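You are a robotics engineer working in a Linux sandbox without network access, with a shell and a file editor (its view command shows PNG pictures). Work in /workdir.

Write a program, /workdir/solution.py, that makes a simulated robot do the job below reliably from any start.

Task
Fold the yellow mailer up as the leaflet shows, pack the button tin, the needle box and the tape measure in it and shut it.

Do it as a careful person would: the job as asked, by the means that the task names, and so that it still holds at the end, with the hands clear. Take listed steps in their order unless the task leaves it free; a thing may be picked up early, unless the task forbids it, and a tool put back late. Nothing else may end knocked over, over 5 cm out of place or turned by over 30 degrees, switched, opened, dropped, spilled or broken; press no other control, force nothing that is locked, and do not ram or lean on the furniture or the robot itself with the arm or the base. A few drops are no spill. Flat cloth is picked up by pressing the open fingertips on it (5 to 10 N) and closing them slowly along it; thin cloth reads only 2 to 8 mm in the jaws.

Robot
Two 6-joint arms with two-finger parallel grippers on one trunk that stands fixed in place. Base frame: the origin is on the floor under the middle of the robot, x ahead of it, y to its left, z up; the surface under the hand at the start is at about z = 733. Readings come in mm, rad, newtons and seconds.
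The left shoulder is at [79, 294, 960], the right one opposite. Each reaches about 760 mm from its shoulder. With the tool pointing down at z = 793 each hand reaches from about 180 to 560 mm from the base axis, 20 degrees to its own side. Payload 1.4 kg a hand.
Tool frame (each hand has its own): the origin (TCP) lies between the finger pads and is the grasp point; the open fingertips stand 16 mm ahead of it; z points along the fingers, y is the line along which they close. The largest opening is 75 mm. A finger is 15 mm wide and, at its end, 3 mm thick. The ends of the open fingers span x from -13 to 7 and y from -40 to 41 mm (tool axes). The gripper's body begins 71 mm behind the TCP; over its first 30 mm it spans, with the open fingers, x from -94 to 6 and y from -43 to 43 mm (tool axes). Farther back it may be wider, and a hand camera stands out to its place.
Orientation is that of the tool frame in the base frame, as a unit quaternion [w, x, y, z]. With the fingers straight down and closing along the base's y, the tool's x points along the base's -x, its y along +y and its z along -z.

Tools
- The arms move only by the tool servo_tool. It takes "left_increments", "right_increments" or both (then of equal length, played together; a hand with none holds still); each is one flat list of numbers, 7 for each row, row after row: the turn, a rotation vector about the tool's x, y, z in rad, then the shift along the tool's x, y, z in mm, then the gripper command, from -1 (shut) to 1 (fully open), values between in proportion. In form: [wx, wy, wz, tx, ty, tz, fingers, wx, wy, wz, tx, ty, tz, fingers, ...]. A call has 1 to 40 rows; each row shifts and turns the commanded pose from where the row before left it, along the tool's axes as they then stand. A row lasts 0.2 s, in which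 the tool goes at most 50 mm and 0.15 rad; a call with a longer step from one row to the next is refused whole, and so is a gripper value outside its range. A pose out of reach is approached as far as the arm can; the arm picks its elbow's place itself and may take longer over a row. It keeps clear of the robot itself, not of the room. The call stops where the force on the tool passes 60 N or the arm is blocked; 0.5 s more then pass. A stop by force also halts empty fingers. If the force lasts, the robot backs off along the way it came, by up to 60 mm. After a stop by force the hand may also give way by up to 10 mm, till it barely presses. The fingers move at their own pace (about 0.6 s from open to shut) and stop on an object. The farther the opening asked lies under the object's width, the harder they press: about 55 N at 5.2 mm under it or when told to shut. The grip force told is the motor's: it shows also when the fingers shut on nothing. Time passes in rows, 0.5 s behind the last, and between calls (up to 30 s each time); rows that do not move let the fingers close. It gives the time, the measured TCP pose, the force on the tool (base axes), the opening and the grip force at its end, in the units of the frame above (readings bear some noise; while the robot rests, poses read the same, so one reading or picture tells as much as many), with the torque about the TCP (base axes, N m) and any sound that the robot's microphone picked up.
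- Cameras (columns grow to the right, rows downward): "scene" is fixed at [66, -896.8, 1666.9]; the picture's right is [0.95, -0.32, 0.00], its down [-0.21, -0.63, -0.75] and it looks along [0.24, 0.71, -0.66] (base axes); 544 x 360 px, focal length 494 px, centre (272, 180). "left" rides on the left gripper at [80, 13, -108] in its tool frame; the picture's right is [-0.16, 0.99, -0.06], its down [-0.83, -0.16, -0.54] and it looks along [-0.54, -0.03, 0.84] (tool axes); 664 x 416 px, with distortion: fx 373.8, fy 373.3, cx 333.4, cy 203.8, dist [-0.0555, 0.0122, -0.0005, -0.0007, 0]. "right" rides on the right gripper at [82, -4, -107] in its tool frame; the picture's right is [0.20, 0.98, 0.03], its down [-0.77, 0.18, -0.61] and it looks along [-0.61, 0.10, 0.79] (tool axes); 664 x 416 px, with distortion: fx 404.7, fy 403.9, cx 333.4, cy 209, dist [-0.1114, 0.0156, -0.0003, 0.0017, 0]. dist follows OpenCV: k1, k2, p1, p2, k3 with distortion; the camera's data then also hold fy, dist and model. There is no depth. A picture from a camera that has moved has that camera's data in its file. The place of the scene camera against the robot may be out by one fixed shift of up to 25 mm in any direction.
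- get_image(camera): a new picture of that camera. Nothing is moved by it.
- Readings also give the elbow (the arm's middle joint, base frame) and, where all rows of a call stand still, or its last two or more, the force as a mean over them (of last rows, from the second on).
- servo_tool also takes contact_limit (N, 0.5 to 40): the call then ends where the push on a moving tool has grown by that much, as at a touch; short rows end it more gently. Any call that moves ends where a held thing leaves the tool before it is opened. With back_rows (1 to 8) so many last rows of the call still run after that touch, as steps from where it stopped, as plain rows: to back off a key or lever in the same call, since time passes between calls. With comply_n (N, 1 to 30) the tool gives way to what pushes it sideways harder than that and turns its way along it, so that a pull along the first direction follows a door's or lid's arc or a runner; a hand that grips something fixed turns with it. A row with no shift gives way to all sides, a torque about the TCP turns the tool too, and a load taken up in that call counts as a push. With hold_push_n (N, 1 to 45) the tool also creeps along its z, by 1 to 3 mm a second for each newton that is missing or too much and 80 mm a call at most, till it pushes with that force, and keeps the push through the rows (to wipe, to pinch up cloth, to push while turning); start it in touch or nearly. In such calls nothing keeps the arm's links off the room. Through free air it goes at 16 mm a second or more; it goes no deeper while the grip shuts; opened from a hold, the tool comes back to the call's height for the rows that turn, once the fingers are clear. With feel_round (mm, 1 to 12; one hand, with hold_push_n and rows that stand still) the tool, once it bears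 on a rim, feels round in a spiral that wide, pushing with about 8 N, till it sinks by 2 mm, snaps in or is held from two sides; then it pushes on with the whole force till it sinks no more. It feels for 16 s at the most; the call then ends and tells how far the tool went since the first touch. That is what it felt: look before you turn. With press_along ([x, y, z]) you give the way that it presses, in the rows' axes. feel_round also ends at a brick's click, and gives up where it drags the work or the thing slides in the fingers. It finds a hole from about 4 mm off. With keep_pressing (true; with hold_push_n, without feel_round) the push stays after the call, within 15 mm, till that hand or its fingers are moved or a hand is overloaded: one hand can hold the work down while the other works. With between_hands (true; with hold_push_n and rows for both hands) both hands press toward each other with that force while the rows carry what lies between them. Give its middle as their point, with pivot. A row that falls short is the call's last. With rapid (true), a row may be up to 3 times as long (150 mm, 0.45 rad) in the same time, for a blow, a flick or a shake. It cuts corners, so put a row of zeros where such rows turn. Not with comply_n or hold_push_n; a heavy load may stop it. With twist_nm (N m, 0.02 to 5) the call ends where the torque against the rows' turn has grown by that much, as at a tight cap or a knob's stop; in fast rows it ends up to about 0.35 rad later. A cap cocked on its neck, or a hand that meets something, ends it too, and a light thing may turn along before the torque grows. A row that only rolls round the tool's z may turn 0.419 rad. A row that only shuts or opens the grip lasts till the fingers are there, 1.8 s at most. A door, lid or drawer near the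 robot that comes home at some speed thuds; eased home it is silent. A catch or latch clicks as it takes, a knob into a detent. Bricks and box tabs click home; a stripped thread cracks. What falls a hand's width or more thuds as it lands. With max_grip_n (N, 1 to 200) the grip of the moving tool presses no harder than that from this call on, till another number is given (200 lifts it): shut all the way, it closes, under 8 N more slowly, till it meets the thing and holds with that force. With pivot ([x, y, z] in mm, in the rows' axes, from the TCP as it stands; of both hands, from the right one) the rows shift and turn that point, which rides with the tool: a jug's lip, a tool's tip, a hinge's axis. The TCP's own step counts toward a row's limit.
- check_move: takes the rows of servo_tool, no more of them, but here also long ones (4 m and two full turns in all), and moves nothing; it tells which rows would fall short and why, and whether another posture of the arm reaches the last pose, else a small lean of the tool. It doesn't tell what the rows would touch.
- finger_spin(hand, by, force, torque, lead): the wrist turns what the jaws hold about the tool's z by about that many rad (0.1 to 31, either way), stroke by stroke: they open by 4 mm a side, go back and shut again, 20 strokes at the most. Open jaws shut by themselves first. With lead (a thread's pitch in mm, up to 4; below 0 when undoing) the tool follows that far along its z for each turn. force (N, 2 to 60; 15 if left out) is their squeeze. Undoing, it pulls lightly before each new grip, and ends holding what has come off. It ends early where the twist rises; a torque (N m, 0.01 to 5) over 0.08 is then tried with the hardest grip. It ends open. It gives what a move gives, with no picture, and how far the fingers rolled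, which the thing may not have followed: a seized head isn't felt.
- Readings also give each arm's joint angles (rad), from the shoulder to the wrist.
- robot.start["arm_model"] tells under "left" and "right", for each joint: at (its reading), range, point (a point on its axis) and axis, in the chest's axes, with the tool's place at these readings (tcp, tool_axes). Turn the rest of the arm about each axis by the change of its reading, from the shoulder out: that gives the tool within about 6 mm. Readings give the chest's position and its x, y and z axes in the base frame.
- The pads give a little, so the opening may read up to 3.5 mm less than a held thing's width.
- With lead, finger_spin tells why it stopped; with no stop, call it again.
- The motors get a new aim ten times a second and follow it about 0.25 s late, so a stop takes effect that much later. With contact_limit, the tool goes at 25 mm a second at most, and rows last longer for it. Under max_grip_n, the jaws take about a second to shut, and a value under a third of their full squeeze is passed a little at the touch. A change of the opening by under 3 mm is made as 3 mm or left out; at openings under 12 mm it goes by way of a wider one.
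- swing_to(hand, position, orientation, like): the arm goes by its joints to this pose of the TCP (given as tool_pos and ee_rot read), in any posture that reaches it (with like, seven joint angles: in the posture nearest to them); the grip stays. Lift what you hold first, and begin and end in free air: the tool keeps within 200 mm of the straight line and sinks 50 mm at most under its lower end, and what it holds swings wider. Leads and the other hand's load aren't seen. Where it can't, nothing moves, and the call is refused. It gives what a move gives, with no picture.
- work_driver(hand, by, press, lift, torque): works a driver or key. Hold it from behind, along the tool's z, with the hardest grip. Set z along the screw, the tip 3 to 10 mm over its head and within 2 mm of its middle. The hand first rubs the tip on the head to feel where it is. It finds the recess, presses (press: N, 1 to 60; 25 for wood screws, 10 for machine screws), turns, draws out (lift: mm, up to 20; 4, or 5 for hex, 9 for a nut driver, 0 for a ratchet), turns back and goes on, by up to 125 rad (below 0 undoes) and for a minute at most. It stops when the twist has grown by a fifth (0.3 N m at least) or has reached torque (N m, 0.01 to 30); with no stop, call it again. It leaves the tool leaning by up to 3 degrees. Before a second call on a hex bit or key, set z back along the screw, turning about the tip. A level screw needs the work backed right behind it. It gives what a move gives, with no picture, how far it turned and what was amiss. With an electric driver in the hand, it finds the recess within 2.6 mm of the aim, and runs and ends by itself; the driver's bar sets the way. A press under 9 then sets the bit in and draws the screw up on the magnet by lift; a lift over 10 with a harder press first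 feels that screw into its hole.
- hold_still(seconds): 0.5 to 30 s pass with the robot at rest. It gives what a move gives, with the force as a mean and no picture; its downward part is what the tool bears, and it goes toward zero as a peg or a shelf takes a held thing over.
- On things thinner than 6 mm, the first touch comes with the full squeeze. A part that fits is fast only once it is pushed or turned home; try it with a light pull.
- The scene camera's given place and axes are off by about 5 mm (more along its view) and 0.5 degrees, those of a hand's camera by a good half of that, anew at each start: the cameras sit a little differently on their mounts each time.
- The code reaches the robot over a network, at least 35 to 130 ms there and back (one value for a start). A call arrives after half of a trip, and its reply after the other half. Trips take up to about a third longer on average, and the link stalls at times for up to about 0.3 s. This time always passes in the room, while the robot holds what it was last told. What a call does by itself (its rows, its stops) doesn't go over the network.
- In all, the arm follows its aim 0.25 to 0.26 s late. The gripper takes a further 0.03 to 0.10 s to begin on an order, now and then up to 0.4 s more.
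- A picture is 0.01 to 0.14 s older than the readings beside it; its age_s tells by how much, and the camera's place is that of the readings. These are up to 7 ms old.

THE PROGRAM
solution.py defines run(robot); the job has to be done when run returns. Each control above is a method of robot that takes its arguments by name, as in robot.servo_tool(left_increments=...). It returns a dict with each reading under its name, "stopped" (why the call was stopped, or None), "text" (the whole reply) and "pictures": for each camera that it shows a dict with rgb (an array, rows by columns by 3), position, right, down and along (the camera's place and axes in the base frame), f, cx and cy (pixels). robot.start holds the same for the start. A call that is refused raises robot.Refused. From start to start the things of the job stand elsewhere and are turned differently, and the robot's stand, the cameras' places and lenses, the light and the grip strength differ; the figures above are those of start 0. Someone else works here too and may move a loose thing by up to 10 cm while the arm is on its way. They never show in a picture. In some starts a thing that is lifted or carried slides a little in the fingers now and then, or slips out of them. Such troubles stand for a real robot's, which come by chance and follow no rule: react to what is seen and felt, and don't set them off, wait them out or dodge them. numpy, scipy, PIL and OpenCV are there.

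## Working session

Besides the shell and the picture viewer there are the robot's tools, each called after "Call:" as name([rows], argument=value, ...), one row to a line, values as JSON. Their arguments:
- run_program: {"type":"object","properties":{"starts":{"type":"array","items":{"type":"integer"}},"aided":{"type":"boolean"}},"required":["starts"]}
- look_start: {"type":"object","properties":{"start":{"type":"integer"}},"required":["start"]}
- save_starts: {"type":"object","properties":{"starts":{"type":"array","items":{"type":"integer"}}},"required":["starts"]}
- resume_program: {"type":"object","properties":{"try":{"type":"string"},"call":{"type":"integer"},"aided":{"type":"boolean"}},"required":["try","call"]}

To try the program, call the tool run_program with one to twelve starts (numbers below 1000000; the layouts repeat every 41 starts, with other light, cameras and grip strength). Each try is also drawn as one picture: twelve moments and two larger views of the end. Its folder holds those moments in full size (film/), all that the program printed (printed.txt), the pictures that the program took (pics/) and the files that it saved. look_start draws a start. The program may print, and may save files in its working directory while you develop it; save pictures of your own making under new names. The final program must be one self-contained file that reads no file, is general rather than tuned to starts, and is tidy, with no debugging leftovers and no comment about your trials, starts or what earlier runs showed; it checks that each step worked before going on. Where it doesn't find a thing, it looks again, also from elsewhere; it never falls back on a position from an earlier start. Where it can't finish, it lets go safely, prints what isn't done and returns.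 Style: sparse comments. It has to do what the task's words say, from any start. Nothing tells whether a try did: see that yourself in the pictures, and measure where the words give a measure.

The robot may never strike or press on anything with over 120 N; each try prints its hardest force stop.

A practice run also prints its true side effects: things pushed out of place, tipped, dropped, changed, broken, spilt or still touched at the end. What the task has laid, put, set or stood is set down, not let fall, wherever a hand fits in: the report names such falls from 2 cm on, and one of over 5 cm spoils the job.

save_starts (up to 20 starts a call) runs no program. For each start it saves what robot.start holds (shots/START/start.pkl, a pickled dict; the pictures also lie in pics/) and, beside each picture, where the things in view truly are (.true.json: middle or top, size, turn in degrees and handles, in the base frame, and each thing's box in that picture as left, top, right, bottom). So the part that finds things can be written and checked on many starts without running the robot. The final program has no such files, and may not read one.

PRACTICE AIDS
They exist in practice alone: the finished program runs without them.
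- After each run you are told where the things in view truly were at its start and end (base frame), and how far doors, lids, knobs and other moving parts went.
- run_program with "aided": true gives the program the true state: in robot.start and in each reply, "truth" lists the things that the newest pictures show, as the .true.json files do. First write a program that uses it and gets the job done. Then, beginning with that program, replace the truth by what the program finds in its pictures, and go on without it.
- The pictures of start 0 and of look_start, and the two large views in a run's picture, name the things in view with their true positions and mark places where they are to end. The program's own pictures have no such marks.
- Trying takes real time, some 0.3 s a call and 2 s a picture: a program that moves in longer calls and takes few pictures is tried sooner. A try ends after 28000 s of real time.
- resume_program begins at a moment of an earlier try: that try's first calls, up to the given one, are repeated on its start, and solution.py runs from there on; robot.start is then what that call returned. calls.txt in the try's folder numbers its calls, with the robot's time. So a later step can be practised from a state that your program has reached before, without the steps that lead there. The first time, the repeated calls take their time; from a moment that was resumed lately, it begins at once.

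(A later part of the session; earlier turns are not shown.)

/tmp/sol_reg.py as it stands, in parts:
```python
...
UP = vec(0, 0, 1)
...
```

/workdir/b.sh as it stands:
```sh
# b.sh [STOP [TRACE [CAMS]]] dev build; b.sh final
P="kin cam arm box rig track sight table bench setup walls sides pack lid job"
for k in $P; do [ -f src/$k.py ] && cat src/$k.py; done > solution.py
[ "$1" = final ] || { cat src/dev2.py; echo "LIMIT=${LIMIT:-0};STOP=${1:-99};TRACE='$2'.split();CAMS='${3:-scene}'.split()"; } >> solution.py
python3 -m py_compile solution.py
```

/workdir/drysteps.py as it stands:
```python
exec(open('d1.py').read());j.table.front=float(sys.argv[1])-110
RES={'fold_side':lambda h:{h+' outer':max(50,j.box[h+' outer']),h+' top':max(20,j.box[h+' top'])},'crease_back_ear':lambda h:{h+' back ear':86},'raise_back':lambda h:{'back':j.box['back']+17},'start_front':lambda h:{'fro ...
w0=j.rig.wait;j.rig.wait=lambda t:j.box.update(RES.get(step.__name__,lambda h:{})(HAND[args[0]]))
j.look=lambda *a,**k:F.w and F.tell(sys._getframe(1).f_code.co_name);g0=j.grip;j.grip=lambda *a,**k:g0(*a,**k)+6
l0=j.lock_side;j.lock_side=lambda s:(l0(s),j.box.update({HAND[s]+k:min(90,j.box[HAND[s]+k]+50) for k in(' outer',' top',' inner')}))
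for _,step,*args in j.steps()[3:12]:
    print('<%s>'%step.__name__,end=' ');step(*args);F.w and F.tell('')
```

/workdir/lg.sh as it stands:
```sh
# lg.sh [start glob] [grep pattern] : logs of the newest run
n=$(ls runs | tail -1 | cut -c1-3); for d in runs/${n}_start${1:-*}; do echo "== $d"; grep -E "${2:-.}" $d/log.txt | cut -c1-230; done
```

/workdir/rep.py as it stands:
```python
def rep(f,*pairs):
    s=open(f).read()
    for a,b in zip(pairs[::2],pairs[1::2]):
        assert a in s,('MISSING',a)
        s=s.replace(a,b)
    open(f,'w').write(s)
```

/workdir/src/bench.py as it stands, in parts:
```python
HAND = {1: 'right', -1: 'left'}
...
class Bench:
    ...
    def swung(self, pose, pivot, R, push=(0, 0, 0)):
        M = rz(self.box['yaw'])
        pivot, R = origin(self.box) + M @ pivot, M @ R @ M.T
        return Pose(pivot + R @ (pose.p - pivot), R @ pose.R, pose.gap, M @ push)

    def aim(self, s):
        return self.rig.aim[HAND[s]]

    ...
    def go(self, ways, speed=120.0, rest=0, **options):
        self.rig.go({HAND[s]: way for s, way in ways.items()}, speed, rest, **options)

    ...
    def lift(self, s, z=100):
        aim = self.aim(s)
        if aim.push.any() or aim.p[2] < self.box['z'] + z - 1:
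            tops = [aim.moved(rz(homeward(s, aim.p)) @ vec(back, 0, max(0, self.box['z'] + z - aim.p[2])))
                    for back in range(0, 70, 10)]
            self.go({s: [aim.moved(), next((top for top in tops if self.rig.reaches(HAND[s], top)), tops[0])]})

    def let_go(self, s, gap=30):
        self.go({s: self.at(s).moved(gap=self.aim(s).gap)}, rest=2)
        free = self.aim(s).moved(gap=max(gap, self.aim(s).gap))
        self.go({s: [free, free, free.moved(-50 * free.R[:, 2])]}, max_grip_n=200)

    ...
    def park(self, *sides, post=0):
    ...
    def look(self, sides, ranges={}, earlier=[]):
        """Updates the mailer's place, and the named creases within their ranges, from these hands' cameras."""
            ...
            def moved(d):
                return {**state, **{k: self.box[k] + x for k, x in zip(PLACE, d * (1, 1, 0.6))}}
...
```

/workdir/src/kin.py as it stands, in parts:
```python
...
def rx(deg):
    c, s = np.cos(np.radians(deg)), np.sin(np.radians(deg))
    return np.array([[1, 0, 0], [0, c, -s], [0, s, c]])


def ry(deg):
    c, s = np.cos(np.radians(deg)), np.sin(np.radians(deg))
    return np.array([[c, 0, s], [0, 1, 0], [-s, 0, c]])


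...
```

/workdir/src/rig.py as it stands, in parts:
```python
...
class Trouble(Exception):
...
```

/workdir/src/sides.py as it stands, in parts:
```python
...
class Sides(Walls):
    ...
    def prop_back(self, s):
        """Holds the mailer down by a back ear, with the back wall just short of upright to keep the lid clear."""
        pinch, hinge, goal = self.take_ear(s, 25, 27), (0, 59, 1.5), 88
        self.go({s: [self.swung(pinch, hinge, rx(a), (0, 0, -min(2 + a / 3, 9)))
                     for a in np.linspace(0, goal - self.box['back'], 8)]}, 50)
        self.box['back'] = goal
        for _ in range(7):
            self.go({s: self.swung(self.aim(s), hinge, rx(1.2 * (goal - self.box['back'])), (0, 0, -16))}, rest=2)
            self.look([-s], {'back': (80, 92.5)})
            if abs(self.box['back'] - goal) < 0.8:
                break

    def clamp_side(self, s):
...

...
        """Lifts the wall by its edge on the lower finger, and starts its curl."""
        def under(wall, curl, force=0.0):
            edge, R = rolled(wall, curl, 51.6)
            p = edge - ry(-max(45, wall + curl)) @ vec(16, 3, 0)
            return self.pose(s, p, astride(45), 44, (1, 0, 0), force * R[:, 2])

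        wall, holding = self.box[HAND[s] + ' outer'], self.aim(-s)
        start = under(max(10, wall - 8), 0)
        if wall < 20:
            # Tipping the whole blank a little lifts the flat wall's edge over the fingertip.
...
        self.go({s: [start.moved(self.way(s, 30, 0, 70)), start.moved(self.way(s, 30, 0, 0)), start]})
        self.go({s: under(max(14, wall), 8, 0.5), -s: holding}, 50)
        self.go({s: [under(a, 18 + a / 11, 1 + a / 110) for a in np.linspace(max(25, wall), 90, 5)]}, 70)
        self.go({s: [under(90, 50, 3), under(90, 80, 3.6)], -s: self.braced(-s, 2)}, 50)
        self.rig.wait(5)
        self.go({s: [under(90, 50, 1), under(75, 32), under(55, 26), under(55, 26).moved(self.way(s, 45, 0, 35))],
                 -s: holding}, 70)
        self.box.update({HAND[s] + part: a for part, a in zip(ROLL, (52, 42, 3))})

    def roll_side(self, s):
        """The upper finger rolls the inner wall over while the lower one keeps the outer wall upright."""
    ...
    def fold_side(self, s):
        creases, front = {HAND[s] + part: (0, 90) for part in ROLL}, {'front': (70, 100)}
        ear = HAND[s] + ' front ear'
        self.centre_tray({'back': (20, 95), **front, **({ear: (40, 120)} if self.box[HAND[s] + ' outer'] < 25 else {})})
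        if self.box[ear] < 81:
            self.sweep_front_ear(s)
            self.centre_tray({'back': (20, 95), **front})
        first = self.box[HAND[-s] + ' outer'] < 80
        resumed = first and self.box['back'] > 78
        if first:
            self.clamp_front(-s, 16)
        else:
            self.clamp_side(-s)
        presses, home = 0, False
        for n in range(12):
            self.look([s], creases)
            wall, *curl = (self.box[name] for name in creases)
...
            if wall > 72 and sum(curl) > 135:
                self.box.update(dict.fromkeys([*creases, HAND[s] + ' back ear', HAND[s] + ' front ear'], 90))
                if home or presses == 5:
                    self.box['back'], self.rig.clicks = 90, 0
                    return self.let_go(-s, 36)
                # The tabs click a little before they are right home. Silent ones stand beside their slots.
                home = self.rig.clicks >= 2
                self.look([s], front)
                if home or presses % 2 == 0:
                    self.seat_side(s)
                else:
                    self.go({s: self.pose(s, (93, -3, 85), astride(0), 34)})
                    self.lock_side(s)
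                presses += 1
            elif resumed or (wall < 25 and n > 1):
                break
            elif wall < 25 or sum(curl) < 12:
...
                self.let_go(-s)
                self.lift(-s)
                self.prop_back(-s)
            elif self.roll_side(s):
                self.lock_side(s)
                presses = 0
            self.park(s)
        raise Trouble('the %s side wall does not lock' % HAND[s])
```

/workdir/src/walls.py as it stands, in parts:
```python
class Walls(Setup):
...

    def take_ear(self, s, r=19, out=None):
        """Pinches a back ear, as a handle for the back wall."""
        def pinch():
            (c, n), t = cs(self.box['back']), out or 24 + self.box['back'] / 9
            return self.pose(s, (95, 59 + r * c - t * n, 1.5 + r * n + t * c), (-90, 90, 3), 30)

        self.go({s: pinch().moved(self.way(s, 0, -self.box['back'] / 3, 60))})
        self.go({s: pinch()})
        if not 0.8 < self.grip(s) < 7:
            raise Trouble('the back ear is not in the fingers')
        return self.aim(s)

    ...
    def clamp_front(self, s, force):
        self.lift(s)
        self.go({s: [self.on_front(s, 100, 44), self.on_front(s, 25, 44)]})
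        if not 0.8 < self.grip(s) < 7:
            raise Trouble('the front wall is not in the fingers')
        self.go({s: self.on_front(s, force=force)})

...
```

View /workdir/pics/m.png

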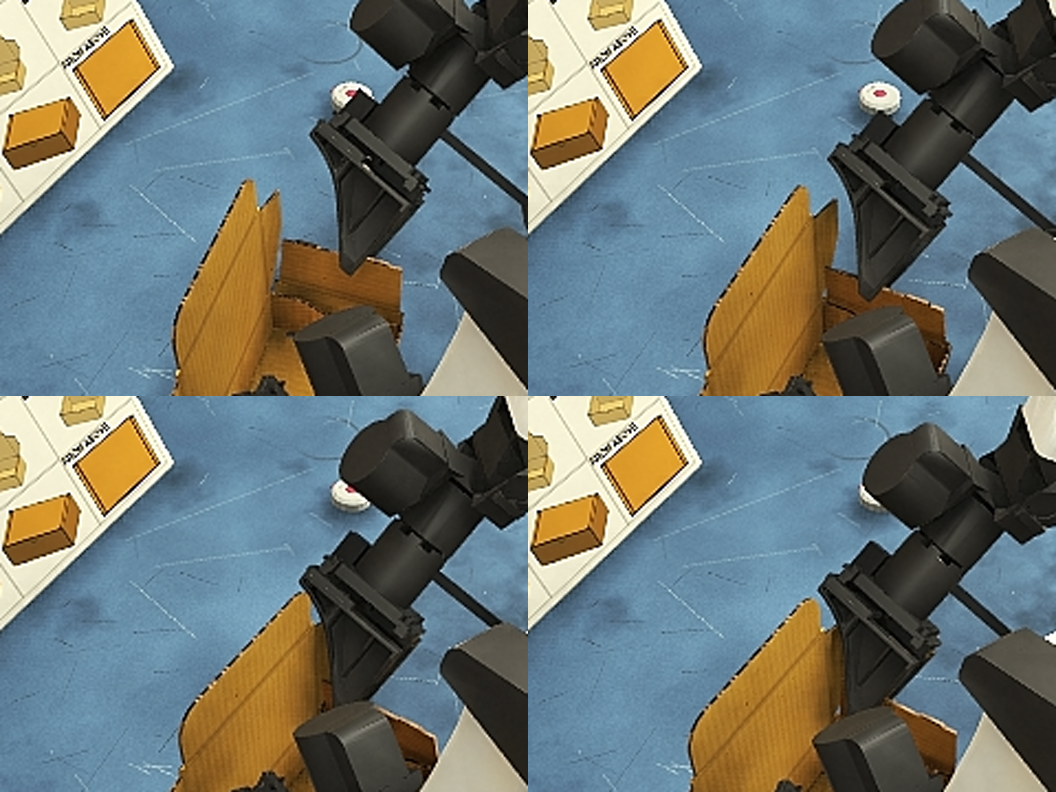

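```bash
cd /workdir && cp src/sides.py src/sides_v127.txt && cat src/job.py && python3 - <<'E'
from rep import rep
rep('src/sides.py',
"""            self.go({-s: self.swung(holding, (-98 * s, 0, 0), ry(-5 * s), (0, 0, -10))})
""",
"""            self.go({-s: self.swung(holding, (-98 * s, 0, 0), ry(-5 * s)).moved(rise * UP, push=-weight * UP)})
""",
"""    def raise_side(self, s):""","""    def raise_side(self, s, rise, weight):""",
"""        if not first:
            self.clamp_side(-s)
        elif resumed:
            self.clamp_front(-s, 16)
        else:
            self.prop_back(-s)
        presses, home = 0, False
        for n in range(12):
            self.look([s], creases)
            wall, *curl = (self.box[name] for name in creases)
""",
"""        if first:
            self.clamp_front(-s, 16)
        else:
            self.clamp_side(-s)
        presses, home = 0, False
        for n in range(12):
            self.look([s], creases)
            wall, *curl = (self.box[name] for name in creases)
            if abs(self.box['yaw'] + 90) > 13:
                raise Trouble('the mailer has swung round')
""",
"""                self.raise_side(s)
            elif self.roll_side(s):
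""",
"""                self.raise_side(s, *((3, 0) if first else (0, 10)))
            elif self.box['back'] < 78:
                self.let_go(-s)
                self.lift(-s)
                self.prop_back(-s)
            elif self.roll_side(s):
""")
E
LIMIT=170 sh b.sh -1 +raise_side
```

```text
class Job(Lid):
    def steps(self):
        return [('finding everything', self.survey), ('squaring the blank up', self.square_up),
                ('measuring the blank', self.study),
                *((HAND[s] + ' back ear', self.crease_back_ear, s) for s in HAND), ('back wall', self.raise_back, -1),
                ('creasing the front wall', self.start_front, -1), ('front wall', self.raise_front, 1),
                *((HAND[s] + ' front ear', self.sweep_front_ear, s) for s in HAND),
                *((HAND[s] + ' side wall', self.fold_side, s) for s in HAND),
                *(('packing the ' + name, self.pack, name) for name in LAYOUT),
                *((HAND[s] + ' lid wing', self.fold_wing, s) for s in HAND),
                ('tuck flap', self.crease_tuck, 1), ('shutting the lid', self.shut, 1)]

    def release(self):
        """Takes the load off both hands, then opens and withdraws each as far as it will go."""
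        def relax(s):
            self.go({s: self.at(s).moved(gap=self.aim(s).gap)}, rest=1)

        def back_off(s):
            self.let_go(s, self.at(s).gap + 16 if self.aim(s).gap == 0 and self.at(s).gap > 0.8 else 0)

        for action in (relax, back_off, self.park, self.park):
            for s in HAND:
                with suppress(Exception):
                    action(s)

    def perform(self, step, *args):
        for _ in range(3):
            try:
                step(*args)
                return True
            except Exception as why:
                print('trouble:', why)
                self.release()
        return False


def run(robot):
    job = Job(robot)
    steps = job.steps()
    for i, (_, *step) in enumerate(steps):
        if not job.perform(*step):
            return print('not done:', ', '.join(name for name, *_ in steps[i:]))
    print('the mailer is folded, packed and shut')
```

Call:
resume_program(try="127_start69", call=439, aided=true)

```text
start 69: the program ran to its end; ended at 920 s after 172 calls; force stops 1, the hardest at 60 N; side effects: none; picture: runs/129_start69/film.png
truly, at the start (base frame, mm): yellow mailer middle [414.0, -157.0, 725.0], turned -109.0 degrees; button tin middle [545.0, 186.0, 735.0], turned -90.0 degrees; yellow mailer inside top [418.0, -159.0, 727.0], turned -109.0 degrees; needle box middle [650.0, -39.0, 734.0], turned 59.0 degrees; tape measure middle [491.0, -437.0, 733.0], turned 72.0 degrees; yellow mailer right outer wall middle [374.0, -277.0, 725.0], turned to -0.0 degrees (shut 90.0, open 0.0); yellow mailer right wall top middle [364.0, -306.0, 725.0], turned to 0.0 degrees (shut 90.0, open 0.0); yellow mailer right back ear middle [456.0, -299.0, 725.0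], turned to 0.0 degrees (shut 90.0, open 0.0); yellow mailer right inner wall middle [354.0, -335.0, 725.0], turned to 0.0 degrees (shut 90.0, open 0.0); yellow mailer left front ear middle [372.0, -16.0, 725.0], turned to -0.0 degrees (shut 90.0, open 0.0); yellow mailer right front ear middle [295.0, -245.0, 725.0], turned to -0.0 degrees (shut 90.0, open 0.0); yellow mailer back wall middle [496.0, -185.0, 725.0], turned to -0.0 degrees (shut 90.0, open 0.0); yellow mailer left inner wall middle [474.0, 20.0, 725.0], turned to 0.0 degrees (shut 90.0, open 0.0); yellow mailer left wall top middle [465.0, -9.0, 725.0], turned to 0.0 degrees (shut 90.0, open 0.0); yellow mailer front wall middle [333.0, -130.0, 725.0], turned to 0.0 degrees (shut 90.0, open 0.0); yellow mailer right lid wing middle [544.0, -314.0, 725.0], turned to 0.0 degrees (shut 90.0, open 0.0)
truly, at the end (base frame, mm): yellow mailer middle [409.0, 8.0, 725.0], turned -87.0 degrees; yellow mailer inside top [413.0, 8.0, 727.0], turned -87.0 degrees; tape measure middle [491.0, -437.0, 733.0], turned 72.0 degrees; yellow mailer left front ear middle [371.0, 100.0, 752.0], turned to 92.9 degrees (shut 90.0, open 0.0); yellow mailer left back ear middle [438.0, 105.0, 751.0], turned to 88.6 degrees (shut 90.0, open 0.0); yellow mailer left outer wall middle [403.0, 134.0, 725.0], turned to 0.5 degrees (shut 90.0, open 0.0); yellow mailer left wall top middle [402.0, 164.0, 726.0], turned to 0.2 degrees (shut 90.0, open 0.0); yellow mailer left lid wing middle [464.0, 118.0, 839.0], turned to 0.0 degrees (shut 90.0, open 0.0); yellow mailer front wall middle [349.0, 5.0, 752.0], turned to 88.0 degrees (shut 90.0, open 0.0); yellow mailer left inner wall middle [400.0, 195.0, 726.0], turned to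 0.1 degrees (shut 90.0, open 0.0); yellow mailer back wall middle [468.0, 11.0, 753.0], turned to 90.0 degrees (shut 90.0, open 0.0); yellow mailer lid middle [469.0, 11.0, 838.0], turned to -1.0 degrees (shut 90.0, open 0.0); yellow mailer right wall top middle [414.0, -87.0, 780.0], turned to 92.7 degrees (shut 90.0, open 0.0); yellow mailer right front ear middle [380.0, -89.0, 752.0], turned to 89.6 degrees (shut 90.0, open 0.0); yellow mailer right lid wing middle [474.0, -96.0, 839.0], turned to 0.0 degrees (shut 90.0, open 0.0); yellow mailer tuck flap middle [471.0, 11.0, 919.0], turned to -0.0 degrees (shut 90.0, open 0.0)
truly, parts that move: yellow mailer right outer wall turns from 90 (shut) to 0 (open) degrees: -0 at the start, -0 to 90.7 on the way, 89.5 at the end; yellow mailer right wall top turns from 90 (shut) to 0 (open) degrees: 0 at the start, 0 to 99.1 on the way, 92.7 at the end; yellow mailer right back ear turns from 90 (shut) to 0 (open) degrees: 0 at the start, 0 to 112.3 on the way, 89.5 at the end; yellow mailer right inner wall turns from 90 (shut) to 0 (open) degrees: 0 at the start, 0 to 106.7 on the way, 86.6 at the end; yellow mailer left front ear turns from 90 (shut) to 0 (open) degrees: -0 at the start, -0 to 93.4 on the way, 92.9 at the end; yellow mailer right front ear turns from 90 (shut) to 0 (open) degrees: -0 at the start, -0 to 97.3 on the way, 89.6 at the end; yellow mailer back wall turns from 90 (shut) to 0 (open) degrees: -0 at the start, -0 to 90 on the way, 90 at the end; yellow mailer left inner wall turns from 90 (shut) to 0 (open) degrees: 0 at the start, 0 to 0.1 on the way, 0.1 at the end
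```

```bash
cd /workdir && sh lg.sh 69
```

```text
== runs/129_start69
resumed /workdir/ck2/69_310.5_176.3_888.2_339.7_-86.7_799.5_683.5.pkl [310.4 176.6 887.8 339.8 -86.6 799.5 683.5]
 444  689s look_round 859 0.88: f=86~86 b=~39 RfE=95~97 box(402,-2,-91) err(0,-1,0)
 449  699s fold_side 341 0.90: f=90 Ro=0~-0 Rt=0~0 Ri=-0~0 box(401,-1,-91) err(1,0,-1) l e(-1,0,-2) P(0,0,-16) g2
 451  703s   raise_side+11.0: Lo=4 T(396,1,736,-91) err(4,0,0) tilt5
 453  704s   raise_side+12.0: T(396,1,735,-91) err(4,0,0) tilt5
 455  706s   raise_side+12.1: T(396,1,735,-91) err(4,0,0) tilt5
 457  707s   raise_side+12.2: T(396,1,735,-91) err(4,0,0) tilt5
 459  708s   raise_side+13.0: Ro=9 Rt=5 Ri=4 Lo=1 T(396,7,725,-90) err(4,-6,-1) r e(2,-2,-2) P(0,0,0) g44 l e(-6,-2,-2) P(0,0,-16) g2
 461  710s   raise_side+14.0: Ro=22 Rt=10 Ri=9 T(396,7,725,-90) err(4,-6,-1) r e(2,-1,-1) P(-1,0,1) g45 l e(-6,-2,-2) P(0,0,-16) g2
 463  711s   raise_side+14.1: Ro=40 T(396,7,725,-90) err(4,-6,-1) r e(0,0,1) P(-1,0,1) g45 l e(-6,-2,-2) P(0,0,-16) g2
 465  712s   raise_side+14.2: Ro=58 Rt=8 T(396,7,725,-90) err(4,-6,-1) r e(0,0,1) P(-2,0,0) g45 l e(-6,-2,-2) P(0,0,-16) g2
 467  713s   raise_side+14.3: Ro=76 Ri=6 T(396,7,725,-90) err(4,-6,-1) r e(-1,0,2) P(-2,0,0) g44 l e(-6,-2,-2) P(0,0,-16) g2
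 469  715s   raise_side+14.4: Ro=91 RbE=93 T(396,7,725,-90) err(4,-6,-1) r e(2,0,-3) P(-2,0,-1) g45 l e(-6,-2,-2) P(0,0,-16) g2
 471  716s   raise_side+15.0: Rt=33 Ri=13 RbE=100 RfE=97 T(396,6,725,-89) err(4,-5,-2) r e(4,1,-3) P(-2,0,-2) g44 l e(-6,-2,-2) P(2,0,-16) g2
 473  717s   raise_side+15.1: b=32 Rt=63 Ri=20 RbE=112 T(396,6,725,-89) err(4,-5,-2) r e(4,3,1) P(-1,0,-4) g44 l e(-6,-2,-2) P(2,0,-16) g2
 476  724s   raise_side+17.0: Ro=88 Rt=45 Ri=11 RbE=97 RfE=95 T(396,6,725,-89) err(4,-5,-2) r e(1,-1,-1) P(-1,0,-1) g44 l e(-5,-2,-2) P(0,0,-16) g2
 478  725s   raise_side+17.1: Ro=66 Rt=39 RbE=89 T(396,6,725,-89) err(4,-5,-2) l e(-5,-2,-2) P(0,0,-16) g2
 480  727s   raise_side+17.2: Ro=51 Rt=35 Ri=8 T(396,6,725,-89) err(4,-5,-2) l e(-5,-2,-2) P(0,0,-16) g2
 482  728s   raise_side+17.3: T(396,6,725,-89) err(4,-5,-2) l e(-5,-2,-2) P(0,0,-16) g2
 485  732s fold_side 295 0.74: Ro=51~57 Rt=35~4 Ri=8~39 box(397,0,-89) err(0,-3,0) l e(-5,-1,-2) P(0,0,-16) g2
 495  750s prop_back 371 0.82: f=86 b=82~82 box(399,-2,-87) err(0,1,0) l e(2,1,-1) P(0,0,-16) g2
 498  753s prop_back 349 0.80: b=84~83 box(399,-1,-87) err(0,1,0) l e(2,4,2) P(0,0,-16) g2
 501  755s prop_back 270 0.64: b=81~86 box(394,-8,-89) err(-1,-2,1) tilt3 l e(6,5,7) P(0,0,-16) g2
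 504  758s prop_back 262 0.63: b=80~86 box(391,-11,-91) err(-1,-2,0) tilt5 l e(9,5,13) P(0,0,-16) g2
 507  761s prop_back 235 0.56: b=79~87 box(389,-8,-93) err(0,2,0) tilt10 l e(15,6,23) P(0,0,-16) g2
 510  763s fold_side 211 0.52: Ro=~56 Rt=35~6 Ri=8~38 box(389,-11,-93) err(1,1,0) tilt10 l e(15,6,23) P(0,0,-16) g2
  ! 512 ['stopped in row 5 (left hand): the force on the tool passed its limit at 60 N (the readings are from after the stop); the commanded pose is now the measured one']
  >> trouble: a move was cut short: stopped in row 5 (left hand): the force on the tool passed its limit at 60 N (the readings are from after the stop); the commanded pose is now the measured one
      resync right (0,0,-1) (0,0,0)
      resync left (-2,1,-7) (-1,3,0)
 532  799s look_round 675 0.88: f=85~86 b=~38 box(360,-3,-101) err(0,-2,0)
 544  822s look_round 844 0.86: f=86~86 b=~39 Ro=46 Rt=33 box(406,2,-89) err(0,-1,0)
 549  831s fold_side 363 0.81: f=90 b=38 Ro=46~49 Rt=33~1 Ri=7~39 box(405,3,-90) err(2,0,-1) l e(-2,0,-2) P(0,0,-16) g2
 559  849s prop_back 432 0.85: f=86 b=88~88 box(408,1,-89) err(2,0,0) l e(2,4,5) P(0,0,-16) g2
 562  851s fold_side 434 0.86: Ro=~50 Rt=33~1 Ri=7~38 box(408,1,-89) err(2,0,0) l e(2,4,5) P(0,0,-16) g2
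  ! 567 ['stopped in row 1 (right hand): the held thing left the tool; the commanded pose is now the measured one']
      bear 0.0
  ! 580 ['stopped in row 2 (right hand): the held thing left the tool; the commanded pose is now the measured one']
  ! 584 ['heard: click, click', 'stopped in row 1 (right hand): the held thing left the tool; the commanded pose is now the measured one']
      resync right (-1,0,0) (1,1,0)
 593  894s fold_side 379 0.89: Ro=~88 Rt=80~90 Ri=~90 RfE=90 box(410,8,-88) err(0,4,0) l e(-2,4,4) P(0,0,-16) g2
 595  897s fold_side 381 0.89: f=88~88 box(410,8,-88) err(0,4,0) l e(-2,4,4) P(0,0,-16) g2
 606  913s fold_side 393 0.87: Ro=~88 Rt=93~95 Ri=~93 box(411,7,-88) err(1,3,0) l e(-2,4,4) P(0,0,-16) g2
LIMIT
 611  919s end: box(411,7,-88) err(1,2,-1)
real 405s
```

```bash
cd /workdir && python3 - <<'E'
from rep import rep
rep('src/sides.py',
"""            self.go({-s: self.swung(holding, (-98 * s, 0, 0), ry(-5 * s)).moved(rise * UP, push=-weight * UP)})
""",
"""            tipped = self.swung(holding, (-98 * s, 0, 0), ry(-5 * s), (0, 0, -10))
            self.go({-s: tipped.moved(3 * UP) if by_front else tipped})
""",
"""    def raise_side(self, s, rise, weight):""","""    def raise_side(self, s, by_front):""",
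"""        first = self.box[HAND[-s] + ' outer'] < 80
        resumed = first and self.box['back'] > 78
        if first:
""","""        by_front = self.box[HAND[-s] + ' outer'] < 80
        if by_front:
""",
"""            elif resumed or (wall < 25 and n > 1):""","""            elif wall < 25 and n > 1:""",
"""                self.raise_side(s, *((3, 0) if first else (0, 10)))
            elif self.box['back'] < 78:
                self.let_go(-s)
                self.lift(-s)
                self.prop_back(-s)
""","""                self.raise_side(s, by_front)
            elif by_front:
                self.let_go(-s)
                self.prop_back(-s)
                by_front = False
""",
"""        pinch, hinge, goal = self.take_ear(s, 25, 27), (0, 59, 1.5), 88
""","""        self.park(s)
        self.look(HAND, {'back': (20, 95)})
        pinch, hinge, goal = self.take_ear(s, 25, 27, max(self.box['back'] - 41, -9)), (0, 59, 1.5), 88
""",
"""            self.go({s: self.swung(self.aim(s), hinge, rx(1.2 * (goal - self.box['back'])), (0, 0, -16))}, rest=2)
""","""            # Leaning any farther would put the hand's camera on the table.
            room = 55 - np.degrees(np.arccos(-self.aim(s).R[2, 2]))
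            self.go({s: self.swung(self.aim(s), hinge, rx(min(goal - self.box['back'], room)), (0, 0, -16))}, rest=2)
""")
rep('src/walls.py',"def take_ear(self, s, r=19, out=None):","def take_ear(self, s, r=19, out=None, lean=3):",
"(-90, 90, 3), 30)","(-90, 90, lean), 30)")
E
cat dry.py; python3 dry.py 397; python3 dry.py 418
```

```text
# dry.py [start]: runs solution.py on an ideal robot, reports reach and clearances
import sys,pickle,numpy as np,runpy
from scipy.spatial import cKDTree
from scipy.spatial.transform import Rotation as Rot
S={};exec(open('solution.py').read().split('import pickle')[0],S);chain,solve=S['chain'],S['solve_arm']
def cloud(h,p,R,gap):
    L=[]
    for z in np.arange(16,-60,-5.):
        t=np.interp(-z,[-16,5,50],[2.5,7,25]);xb=np.interp(-z,[-16,32,48],[-6,-50,-92])
        for x in np.linspace(xb,6,6):
            for s in(1,-1): L+=[(x,s*gap/2,z),(x,s*(gap/2+t),z)]
    L+=[(x,y,z) for x in np.linspace(-94,6,8) for y in np.linspace(-43,43,7) for z in(-71,-86)]
    L+=[(-44+32*np.cos(a),32*np.sin(a),z) for a in np.arange(0,6.28,.4) for z in range(-100,-200,-12)]
    L+=[(88+x,y,-120+z) for x in(-13,13) for y in(-13,13) for z in(-13,13)]+[(x,0,-130) for x in range(0,80,10)]
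    P=chain(h,solve(h,p,R)[0])[0];u=np.random.RandomState(0).randn(60,3);u*=38/np.linalg.norm(u,axis=1)[:,None]
    z=chain(h,solve(h,p,R)[0])[1][4]*(1 if h=='left' else -1);v=u-np.outer(u@z,z);v*=31/np.linalg.norm(v,axis=1)[:,None]
    return np.r_[np.array(L)@R.T+p,P[3]+u,(P[3]+P[4])/2+u,P[4]+86*z+v[:30],P[4]+60*z+v[30:],[P[4]+86*z]]
class Fake:
    class Refused(Exception): pass
    def __init__(s,n):
        s.start=pickle.load(open(f'shots/{n}/start.pkl','rb'));s.r=dict(s.start,text='t:',stopped=None);s.w={};s.C={};s.todo={'left':[],'right':[]}
        for h in s.todo: s.C[h]=[cloud(h,np.array(s.r[h+'_tool_pos']),S['from_quat'](s.r[h+'_ee_rot']),75)]*2
    def servo_tool(s,**k):
        def low(n,v,lim):
            if v<lim: s.w[n]=round(float(min(v,s.w.get(n,1e9))),2 if lim<1 else None)
        rows={h:np.reshape(k[h+'_increments'],(-1,7)) for h in('left','right') if h+'_increments' in k}
        for i in range(len(next(iter(rows.values())))):
            for h in rows:
                r=rows[h][i];low('step',50-np.linalg.norm(r[3:6]),0);low('turn',.15-np.linalg.norm(r[:3]),0);gap=(r[6]+1)*37.5
                (p,R),qa=s.todo[h].pop(0);a,A=chain(h,qa)[2:]
                b,B=chain(h,qa+(solve(h,p,R)[0]-qa)*S['FLEX']/(1+S['FLEX']))[2:];q=Rot.from_matrix(B).as_quat()
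                s.r.update({h+'_tool_pos':list(b),h+'_ee_rot':[q[3],*q[:3]],h+'_opening':gap})
                low(h[0]+'room',solve(h,p,R)[1],.08);s.C[h]=c,_=cloud(h,p,R,gap),cloud(h,a,A,gap)
                low(h[0]+'body',np.hypot(np.maximum(c[:,0]-135,0),np.maximum(abs(c[:,2]-835)-50,0)).min(),18)
            D=lambda a,b:cKDTree(a).query(b)[0].min()
            low('cc',D(s.C['left'][0],s.C['right'][0]),35)
            for h in rows: low('ca',D(s.C[h][0],s.C['left' if h=='right' else 'right'][1]),15)
        return dict(s.r)
    def tell(s,tag):
        print(tag,s.w or '',end='; ');s.w={}
    def hold_still(s,**k): return dict(s.r)
    def get_image(s,camera): return dict(s.r,truth=[])
F=Fake(37);Rig=S['Rig'];cmd=Rig.command;row=Rig.row;QS={'left':[],'right':[]}
def command(g,h,pose):
    o=cmd(g,h,pose);QS[h].append((o.p,o.R,g.q[h]));return o
def row2(g,h,pose):
    r=row(g,h,pose);F.todo[h].append((g.sent[h],min(QS[h][-200:],key=lambda k:np.linalg.norm(k[0]-pose.p)+100*np.linalg.norm(k[1]-pose.R))[2]));return r
Rig.row,Rig.command=row2,command
j=S['Job'](F);j.box.update(z=735,x=float(sys.argv[1]));globals().update({k:v for k,v in S.items() if k not in globals()})
j.views=lambda *s:(F.w and F.tell(sys._getframe(1).f_code.co_name)) or []
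exec(sys.argv[2] if len(sys.argv)>2 else open('drysteps.py').read());F.tell('end');print()
<crease_back_ear> <crease_back_ear> <raise_back> <start_front> <raise_front> look_round {'cc': 34}; look_round {'cc': 29}; <sweep_front_ear> <sweep_front_ear> <fold_side> <fold_side> end ; 
<crease_back_ear> <crease_back_ear> <raise_back> <start_front> <raise_front> look_round {'cc': 34}; look_round {'cc': 29}; <sweep_front_ear> <sweep_front_ear> <fold_side> <fold_side> end ; 
```

```bash
cd /workdir && cat src/setup.py; cat runs/127_start57/log.txt | cut -c1-200
```

```text
MIDDLE, CENTROID = vec(0, 62, 0), vec(0, 55, 0)
# Inside corners of the blank's outline: where a fingertip is set down, and where it is then aimed.
NOTCHES = {'front': ((170, -76, 0), (149, -60, 0)), 'back': ((170, 76, 0), (149, 60, 0)),
           'wing': ((132, 127, 0), (99, 116, 0)), 'tuck': ((104, 240, 0), (84, 222, 0))}
THUMB = (0, -130, 0), (0, -108, 0)
PAIRS = [('back', 'front'), ('front', 'back'), ('tuck', 'front'), ('front', 'tuck'), ('wing', 'front'), ('front', 'wing'),
         ('wing', 'wing')]


def middle_of(box):
    return origin(box) + rz(box['yaw']) @ MIDDLE


def placed_at(box, middle, yaw):
    x, y, _ = middle - rz(yaw) @ MIDDLE
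    return {**box, 'x': x, 'y': y, 'yaw': yaw}


def partway(a, b, t):
    return placed_at(a, (1 - t) * middle_of(a) + t * middle_of(b), a['yaw'] + t * wrap(b['yaw'] - a['yaw']))


def pushed(box, notch, way):
    """Where the flat blank gets to while a fingertip that pushes it this way goes 20 mm."""
    spin = np.cross(notch - CENTROID, way) / 120 ** 2
    step = 20 / np.linalg.norm(way + np.cross(spin, notch - CENTROID))
    return placed_at(box, middle_of(box) + step * rz(box['yaw']) @ way, box['yaw'] + np.degrees(step * spin[2]))


def swept(a, b):
    return np.concatenate([carry(frames(partway(a, b, t)), OWNER[::2], EDGE[::2]) for t in np.linspace(0, 1, 30)])


def hover(pose):
    """Where a hand's camera sees well what it would take at this pose."""
    return pose.moved(70 * UP + 65 * unit(pose.R[:, 0] * (1, 1, 0)))


def leaning(pose):
    return abs(pose.R[2, 1]) > 0.1


class Setup(Bench):
    """Finds everything, clears the work place and slides the mailer about."""

    def survey(self):
        for _ in range(3):
            views = self.tour(OVERVIEW + STUDY[::2])
            score, blank = find_blank(views[:2 * len(OVERVIEW)], self.box)
            blank = score > 0.5 and self.sight.study(views, blank)
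            if blank:
                self.box = blank
                found = find_things([self.sight.placed(view) for view in views], blank['z'])
                self.things = {name: thing for name, (score, thing) in found.items() if score > 0.45}
                self.table = Table(views, blank, self.things.values())
                if len(self.things) == len(THINGS):
                    return
        raise Trouble('not found: ' + (', '.join(set(THINGS) - set(self.things)) if self.table else 'the mailer'))

    def study(self):
        for _ in range(2):
            blank = self.sight.study(self.tour(STUDY[::-1]), self.box)
            if blank:
                self.box = blank
                return
            self.find_mailer()
        print('the close pictures of the blank disagree; going by the first survey')

    def berth(self, x):
        """The mailer squared up before the robot, as far ahead up to x as there is room for it."""
        for x in np.arange(x, 300, -5.0):
            goal = {**self.box, 'x': x, 'y': 0.0, 'yaw': -90.0}
            edges = carry(frames(goal), OWNER, EDGE)
            if self.table.room(edges[edges[:, 2] < goal['z'] + 80]) > 24:
                break
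        return goal

    def route(self, goal):
        """Places by which the mailer gets to a goal without touching anything fixed."""
        for x in np.arange(goal['x'] + 62, 330, -5.0):
            if self.table.room(vec(x, 0, 0)) > 265:
                break
        stops = [self.box, *(placed_at(goal, vec(x, 0, 0), box['yaw']) for box in (self.box, goal)), goal]
        return stops[next((k for k in (3, 2) if self.passable(stops[k])), 1):]

    def passable(self, goal):
        return self.table.room(swept(self.box, goal)) >= min(18, self.table.room(swept(self.box, self.box)) - 4)

    def track(self, s, points, swings=(0, 60, -70)):
        """Poses that slide the shut fingertips along the table through these points, as far as the arm can."""
        path = []
        for p, step in zip(points, np.diff(points, axis=0, prepend=points[:1])):
            way, home = step / max(np.linalg.norm(step), 1e-3), homeward(s, p)
            leans = [(home + 180, tilt) for tilt in range(0, 57, 7)] + [(180, 15), (180, 30)]
            poses = (Pose(p + tilt / 10 * UP, stance(home + s * swings[0], toward, tilt), 0, 2.2 * (way - UP))
                     for toward, tilt in leans)
            pose = next((pose for pose in poses if self.rig.reaches(HAND[s], pose, pose.moved(40 * UP))), None)
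            # Friction wedges a fingertip against the table where it is pushed ahead of its arm.
            if not pose or self.table.depth(p) < 8 or UP @ self.rig.give(HAND[s], pose) @ (UP - 1.45 * way) < 0:
                return max(path, self.track(s, points, swings[1:]) if swings[1:] else [], key=len)
            path.append(pose)
        return path

    def push(self, paths):
        self.go({s: [*self.rig.detour(HAND[s], path[0].moved(40 * UP)), path[0].moved(9 * UP)]
                 for s, path in paths.items()})
        self.go({s: path[0].moved(push=-3 * UP) for s, path in paths.items()}, 30, rest=1)
        paths = {s: [pose.moved((self.at(s).p - path[0].p) * UP, push=pose.push) for pose in path]
                 for s, path in paths.items()}
        self.go(paths, 60, rest=1)
        self.go({s: path[-1].moved(push=0.3 * path[-1].push) for s, path in paths.items()}, rest=1)
        self.go({s: [self.at(s).moved(gap=0), self.at(s).moved(40 * UP, 0)] for s in paths})

    def steer(self, goal):
        """Takes the flat blank toward a goal between two fingertips in opposite notches, as far as they can."""
        stages, best = [self.box] + [partway(self.box, goal, t) for t in np.linspace(0, 1, 13)], [(), ()]
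        for pair in PAIRS:
            for k in (1, -1):
                points = {s: np.array([origin(box) + rz(box['yaw']) @ (vec(k * s, 1, 1) * NOTCHES[notch][i > 0])
                                       for i, box in enumerate(stages)]) for s, notch in zip(HAND, pair)}
                dx, dy, _ = (points[-1] - points[1]).T
                free = dy + 0.4 * np.maximum(abs(dx) - 270, 0) > 185
                # A fingertip that twists far in the narrow notch by a wing jams there.
                for s in (s for s, notch in zip(HAND, pair) if notch == 'wing'):
                    twist = homeward(s, points[s].T) - [box['yaw'] for box in stages]
                    free &= abs(wrap(twist - twist[1])) < 36
                count = np.cumprod(free).sum()
                if count > len(best):
                    best = max(best, list(zip(*(self.track(s, points[s][:count]) for s in HAND))), key=len)
        if len(best) > 3:
            self.push(dict(zip(HAND, zip(*best))))
            self.box = stages[len(best) - 1]
        return len(best) > 3

    def shove(self):
        """Brings the flat blank nearer to the work place with one fingertip in a notch."""
        def astray(box):
            return np.linalg.norm(middle_of(box) - (WORK + 30, 0, box['z'])) + 2 * abs(wrap(box['yaw'] + 90))

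        options = []
        for entry, notch in (np.array(ends) * (k, 1, 1) for ends in (*NOTCHES.values(), THUMB) for k in (1, -1)):
            for way in (unit(CENTROID - notch), *(rz(a) @ unit(notch - entry) for a in (-38, 38))):
                stages = [self.box]
                while len(stages) < 6 and astray(pushed(stages[-1], notch, way)) < astray(stages[-1]) - 4:
                    stages.append(pushed(stages[-1], notch, way))
                points = [origin(box) + rz(box['yaw']) @ p for box, p in zip(stages[:1] + stages, [entry] + 6 * [notch])]
                for s in HAND if len(stages) > 1 else ():
                    path = self.track(s, points) if s * points[0][1] < 150 else []
                    goal = stages[max(len(path) - 2, 0)]
                    if len(path) > 2 and self.passable(goal) and self.table.depth(middle_of(goal)) > 100:
                        options.append((astray(goal) + s * points[0][1] / 20, s, path, goal))
        if not options:
            raise Trouble('the mailer is out of reach')
        _, s, path, goal = min(options, key=lambda option: option[0])
        self.withdraw(-s)
        self.push({s: path})
        self.box = goal

    def square_up(self):
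        for n in range(12):
            goal = self.berth(WORK - 8)
            stops = self.route(goal)
            self.clear(np.concatenate([swept(a, b) for a, b in zip([self.box] + stops, stops)]))
            self.find_mailer()
            if np.linalg.norm(origin(goal) - origin(self.box)) < 9 + n and abs(wrap(self.box['yaw'] + 90)) < 3 + n / 2:
                self.box['yaw'] = wrap(self.box['yaw'] + 90) - 90
                return
            if not self.steer(self.route(goal)[0]):
                self.shove()
        raise Trouble('the mailer will not slide into place')

    def in_the_way(self, p, sweep):
        return (abs(p[1]) < 365 - 0.8 * max(0, p[0] - 520)
                or np.linalg.norm(sweep[:, :2] - p[:2], axis=1).min() < 65)

    def clear(self, sweep):
        for _ in range(8):
            names = [name for name, thing in self.things.items() if self.in_the_way(thing.p, sweep)]
            if not names:
                return
            self.put_aside(max(names, key=lambda name: abs(self.things[name].p[1])), sweep)
        raise Trouble('the work place cannot be cleared')

    def grasp_at(self, thing, bearing, tilt, lean=0):
        gap, deeper = min(75, 2 * thing.half[1] + 26), max(0, tilt - 25) / 4
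        R = rz(bearing) @ rx(lean) @ stance(0, 180, tilt)
        return Pose(thing.p + rz(bearing) @ vec(-deeper, 0, 6 + gap / 2 * abs(R[2, 1])), R, gap)

    def grasps(self, thing, tilts, leans=(0,)):
        """The ways to take a thing, best first: side, tilt and pose."""
        others = np.concatenate([np.r_[t.outline(), [t.p]] for t in self.things.values() if t.name != thing.name])
        options = []
        for s in HAND:
            home = homeward(s, thing.p)
            for bearing in home + np.arange(-105, 106, 15) if thing.round else (thing.yaw, thing.yaw + 180):
                for rank, tilt in enumerate(tilts):
                    for lean in leans:
                        pose = self.grasp_at(thing, bearing, tilt, lean)
                        near = abs((others - thing.p) @ rz(bearing))[:, :2] - (24, pose.gap / 2 + 12)
                        cost = (abs(wrap(bearing - home)) / 90 + rank + abs(lean) / 2 + s * thing.p[1] / 30
                                + max(0, 8 - near.max(1).min()))
                        options.append((cost, s, tilt, pose))
        for _, s, tilt, pose in sorted(options, key=lambda option: option[0]):
            if self.rig.reaches(HAND[s], pose, hover(pose)) and all(map(self.spares_mailer, (pose, hover(pose)))):
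                yield s, tilt, pose

    def sighted(self, thing, views, z=None):
        masks = [~tones(view, self.box['z']).bare & (view.card == 0) for view in views]
        if z is None:
            near = (np.linalg.norm((GRID - thing.p)[..., :2], axis=2) < 130) & (self.table.distance > 10)
            score, seen = find_things(views, self.box['z'], near)[thing.name]
            guess = seen if score > 0.45 else thing
        else:
            guess = Thing(thing.name, vec(*thing.p[:2], z), thing.yaw)
        seen, share = fit_thing(views, masks, guess)
        return seen if share > 0.85 else None

    def seek(self, name):
        for stops in (OVERVIEW, OVERVIEW[::-1]):
            score, self.things[name] = find_things(self.tour(stops), self.box['z'], self.table.distance > 10)[name]
            if score > 0.45:
                return self.park(*HAND)
        raise Trouble('the %s is not to be found' % name)

    def inspect(self, s, thing, pose):
        """Brings a hand over the pose at which it would take a thing; gives the thing as it is seen from there."""
        self.withdraw(-s)
        self.lift(s)
        if abs(pose.p[0] - self.aim(s).p[0]) > 220:
            self.withdraw(s)
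        self.go({s: self.rig.detour(HAND[s], hover(pose))}, 180)
        return self.sighted(thing, self.views(s))

    def pick(self, name, plan):
        """Takes a thing in the way that plan chooses for it as it is last seen; gives that choice."""
        for n in range(7):
            if n == 4:
                self.seek(name)
            thing = self.things[name]
            choice = plan(thing)
            if not choice:
                return None
            s, pose = choice[:2]
            seen = self.inspect(s, thing, pose)
            if not seen:
                self.seek(name)
                continue
            self.things[name], twist = seen, 0 if seen.round else wrap(2 * (seen.yaw - thing.yaw)) / 2
            if np.linalg.norm(seen.p - thing.p) > 10 or abs(twist) > 8:
                continue
            pose = Pose(pose.p + seen.p - thing.p, rz(twist) @ pose.R, pose.gap)
            self.go({s: [pose.moved(36 * UP), pose.moved(6 * UP)]}, 70)
            self.go({s: pose.moved(-4 * UP, push=-5 * UP)}, 30, rest=2)
            # The touch tells the table's height here, and with it a close picture places the thing exactly.
            rise = self.at(s).lowest() - seen.p[2]
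            close = rise < 13 and self.sighted(seen, self.views(s), seen.p[2] + rise)
            if close and np.linalg.norm((close.p - seen.p)[:2]) < 18:
                self.go({s: pose.moved(close.p - seen.p)}, 40, rest=1)
                self.rig.settle(HAND[s], within=1.5)
                width = 2 * seen.half[1]
                if 0.8 < (self.grip(s, force=7.5) if seen.round else self.grip_lightly(s, width)) / width < 1.17:
                    return choice
            self.loosen(s, pose.gap)
            self.lift(s)
        raise Trouble('the %s cannot be picked up' % name)

    def level_way(self, s, goal):
        return [pose.moved((goal.p - pose.p) * UP, self.aim(s).gap) for pose in self.rig.detour(HAND[s], goal)]

    def deliver(self, s, name, way, landing):
        """Carries a thing low over the table, then along a way, and sets it down; tells whether it stayed held."""
        self.rig.carried, gap = {HAND[s]: 2 * self.things[name].half[1]}, self.aim(s).gap
        try:
            self.go({s: self.aim(s).moved(36 * UP)}, 70)
            for leg in (self.level_way(s, way[0]), [pose.moved(gap=gap) for pose in way[1:]]):
                if not self.rig.holds():
                    raise Trouble('it has slipped out')
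                self.go({s: leg}, 100)
            self.rig.settle(HAND[s], within=1.5)
            self.go({s: [pose.moved(gap=gap, push=-2 * UP) for pose in landing]}, 30, rest=1)
            return True
        except Trouble as why:
            print('%s: %s' % (name, why))
            self.rig.wait(1)
            if self.rig.holds():
                self.go({s: self.aim(s).moved((landing[0].p - self.aim(s).p) * UP)}, 40, rest=1)
                self.loosen(s, self.at(s).gap + 10)
            return False
        finally:
            self.rig.carried, self.things[name].p = {}, vec(*self.at(s).p[:2], self.box['z'])

    def fetch(self, s, thing):
        """Draws a thing that lies awkwardly at arm's length nearer, with the fingertips behind its nearer end."""
        home, along = homeward(s, thing.p), rz(thing.yaw)[:, 0]
        inward = rz(home)[:, 0]
        end = thing.p + np.sign(along @ inward) * (thing.half[0] - thing.half[1]) * along + 14 * UP
        path = [Pose(end + d * inward, stance(home, home + 180, 42), 0, inward - 1.2 * UP) for d in range(-36, 45, 6)]
        path = [pose for pose in path if self.rig.reaches(HAND[s], pose, pose.moved(40 * UP))]
        if len(path) < 6:
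            raise Trouble('the %s is out of reach' % thing.name)
        self.push({s: path})
        thing.p = thing.p + 30 * inward

    def put_aside(self, name, sweep):
        """Sets a thing down beside the work place, turned so that it is easy to take again."""
        spots = [vec(x, y * s, self.box['z']) for x in range(260, 560, 20) for y in range(385, 560, 20) for s in HAND]
        spots = [p for p in spots if self.table.depth(p) > 70 and self.table.room(p) > 90
                 and np.linalg.norm(sweep[:, :2] - p[:2], axis=1).min() > 80
                 and all(np.linalg.norm(t.p - p) > 100 for t in self.things.values() if t.name != name)]

        def plan(thing):
            for s, tilt, pose in self.grasps(thing, (20, 30, 10, 40, 0, -10), (0, 12, -12)):
                ends = [(p, tilt) for p in sorted(spots, key=lambda p: np.linalg.norm(p - thing.p) + 2 * abs(p[0] - 400))]
                if leaning(pose):
                    ends = [(thing.p + rz(homeward(s, thing.p)) @ vec(20, 0, 0), tilt) for tilt in (20, 30, 40)]
                for p, tilt in ends[:60]:
                    down = self.grasp_at(Thing(name, p), homeward(s, p), tilt)
                    if self.rig.reaches(HAND[s], down):
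                        return s, pose, down, Thing(name, p, homeward(s, p))

        choice = self.pick(name, plan)
        if not choice:
            thing = self.things[name]
            s = 1 if thing.p[1] < 0 else -1
            thing = self.things[name] = self.inspect(s, thing, self.grasp_at(thing, homeward(s, thing.p), 40)) or thing
            return plan(thing) or self.fetch(s, thing)
        s, pose, down, self.things[name] = choice
        if leaning(pose):
            # A leaning hand has the thing only by its edges, so it just turns it on the spot.
            self.go({s: self.level_way(s, down.moved(3 * UP))}, 50, rest=1)
        else:
            self.deliver(s, name, [down.moved(36 * UP), down.moved(8 * UP)], [down])
        self.loosen(s, pose.gap)
        self.go({s: [self.aim(s).moved(36 * UP), hover(self.aim(s))]})
        seen = self.sighted(self.things[name], self.views(s))
        if seen:
            self.things[name] = seen
        else:
            self.seek(name)
  50   57s survey: box(387,122,-173) err(0,0,0)
CK 0 survey call 50
  54   needle box (396,360,725) seen (395,360,725,36) true(395,362,735,-145,0)
  58   needle box (395,360,725) seen (395,360,725,36) true(395,362,735,-145,0)
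     c 73 88.9 l 4 g-0.09 7.5 open 33.1 gf 0.7 (402,357,746) F (0,-1,1)
     c 77 95.1 l 4 g-0.14 7.5 open 32.5 gf 8.0 (402,357,746) F (1,0,1)
     c 78 96.2 l 3 g-0.14  open 32.5 gf 7.7 (406,357,784) F (0,1,-2)
     c 79 98.0 l 6 g-0.14  open 32.5 gf 7.5 (408,386,784) F (-2,-1,1)
     c 80 98.9 l 2 g-0.14  open 32.5 gf 7.6 (404,385,754) F (-1,0,2)
     c 84 102.3 l 3 g-0.14  open 32.5 gf 8.1 (402,383,746) F (0,1,4)
  90   needle box (394,383,725) seen (393,381,725,12) true(396,385,735,-166,0)
  95   tape measure (272,320,725) seen (273,320,725,0) true(273,327,734,53,0)
  99   tape measure (273,320,725) seen (241,269,724,0) true(238,271,734,50,0)
 106   tape measure (273,320,725) seen (238,265,725,-1) true(238,271,734,50,0)
  ! 109 ["left hand out of reach, approached as far as the arm can: row 12 (row 12: the arm would meet the robot's body; short by 4.0 mm and 0.07 rad)"]
  >> trouble: the left hand fell short
      resync left (3,2,0) (-1,-1,-2)
  >> trouble: the left hand cannot reach [178. 277. 801.]
  >> trouble: the left hand cannot reach [178. 277. 801.]
FAILED
 146  178s end: box(387,122,-173) err(0,0,0)
real 190s
```

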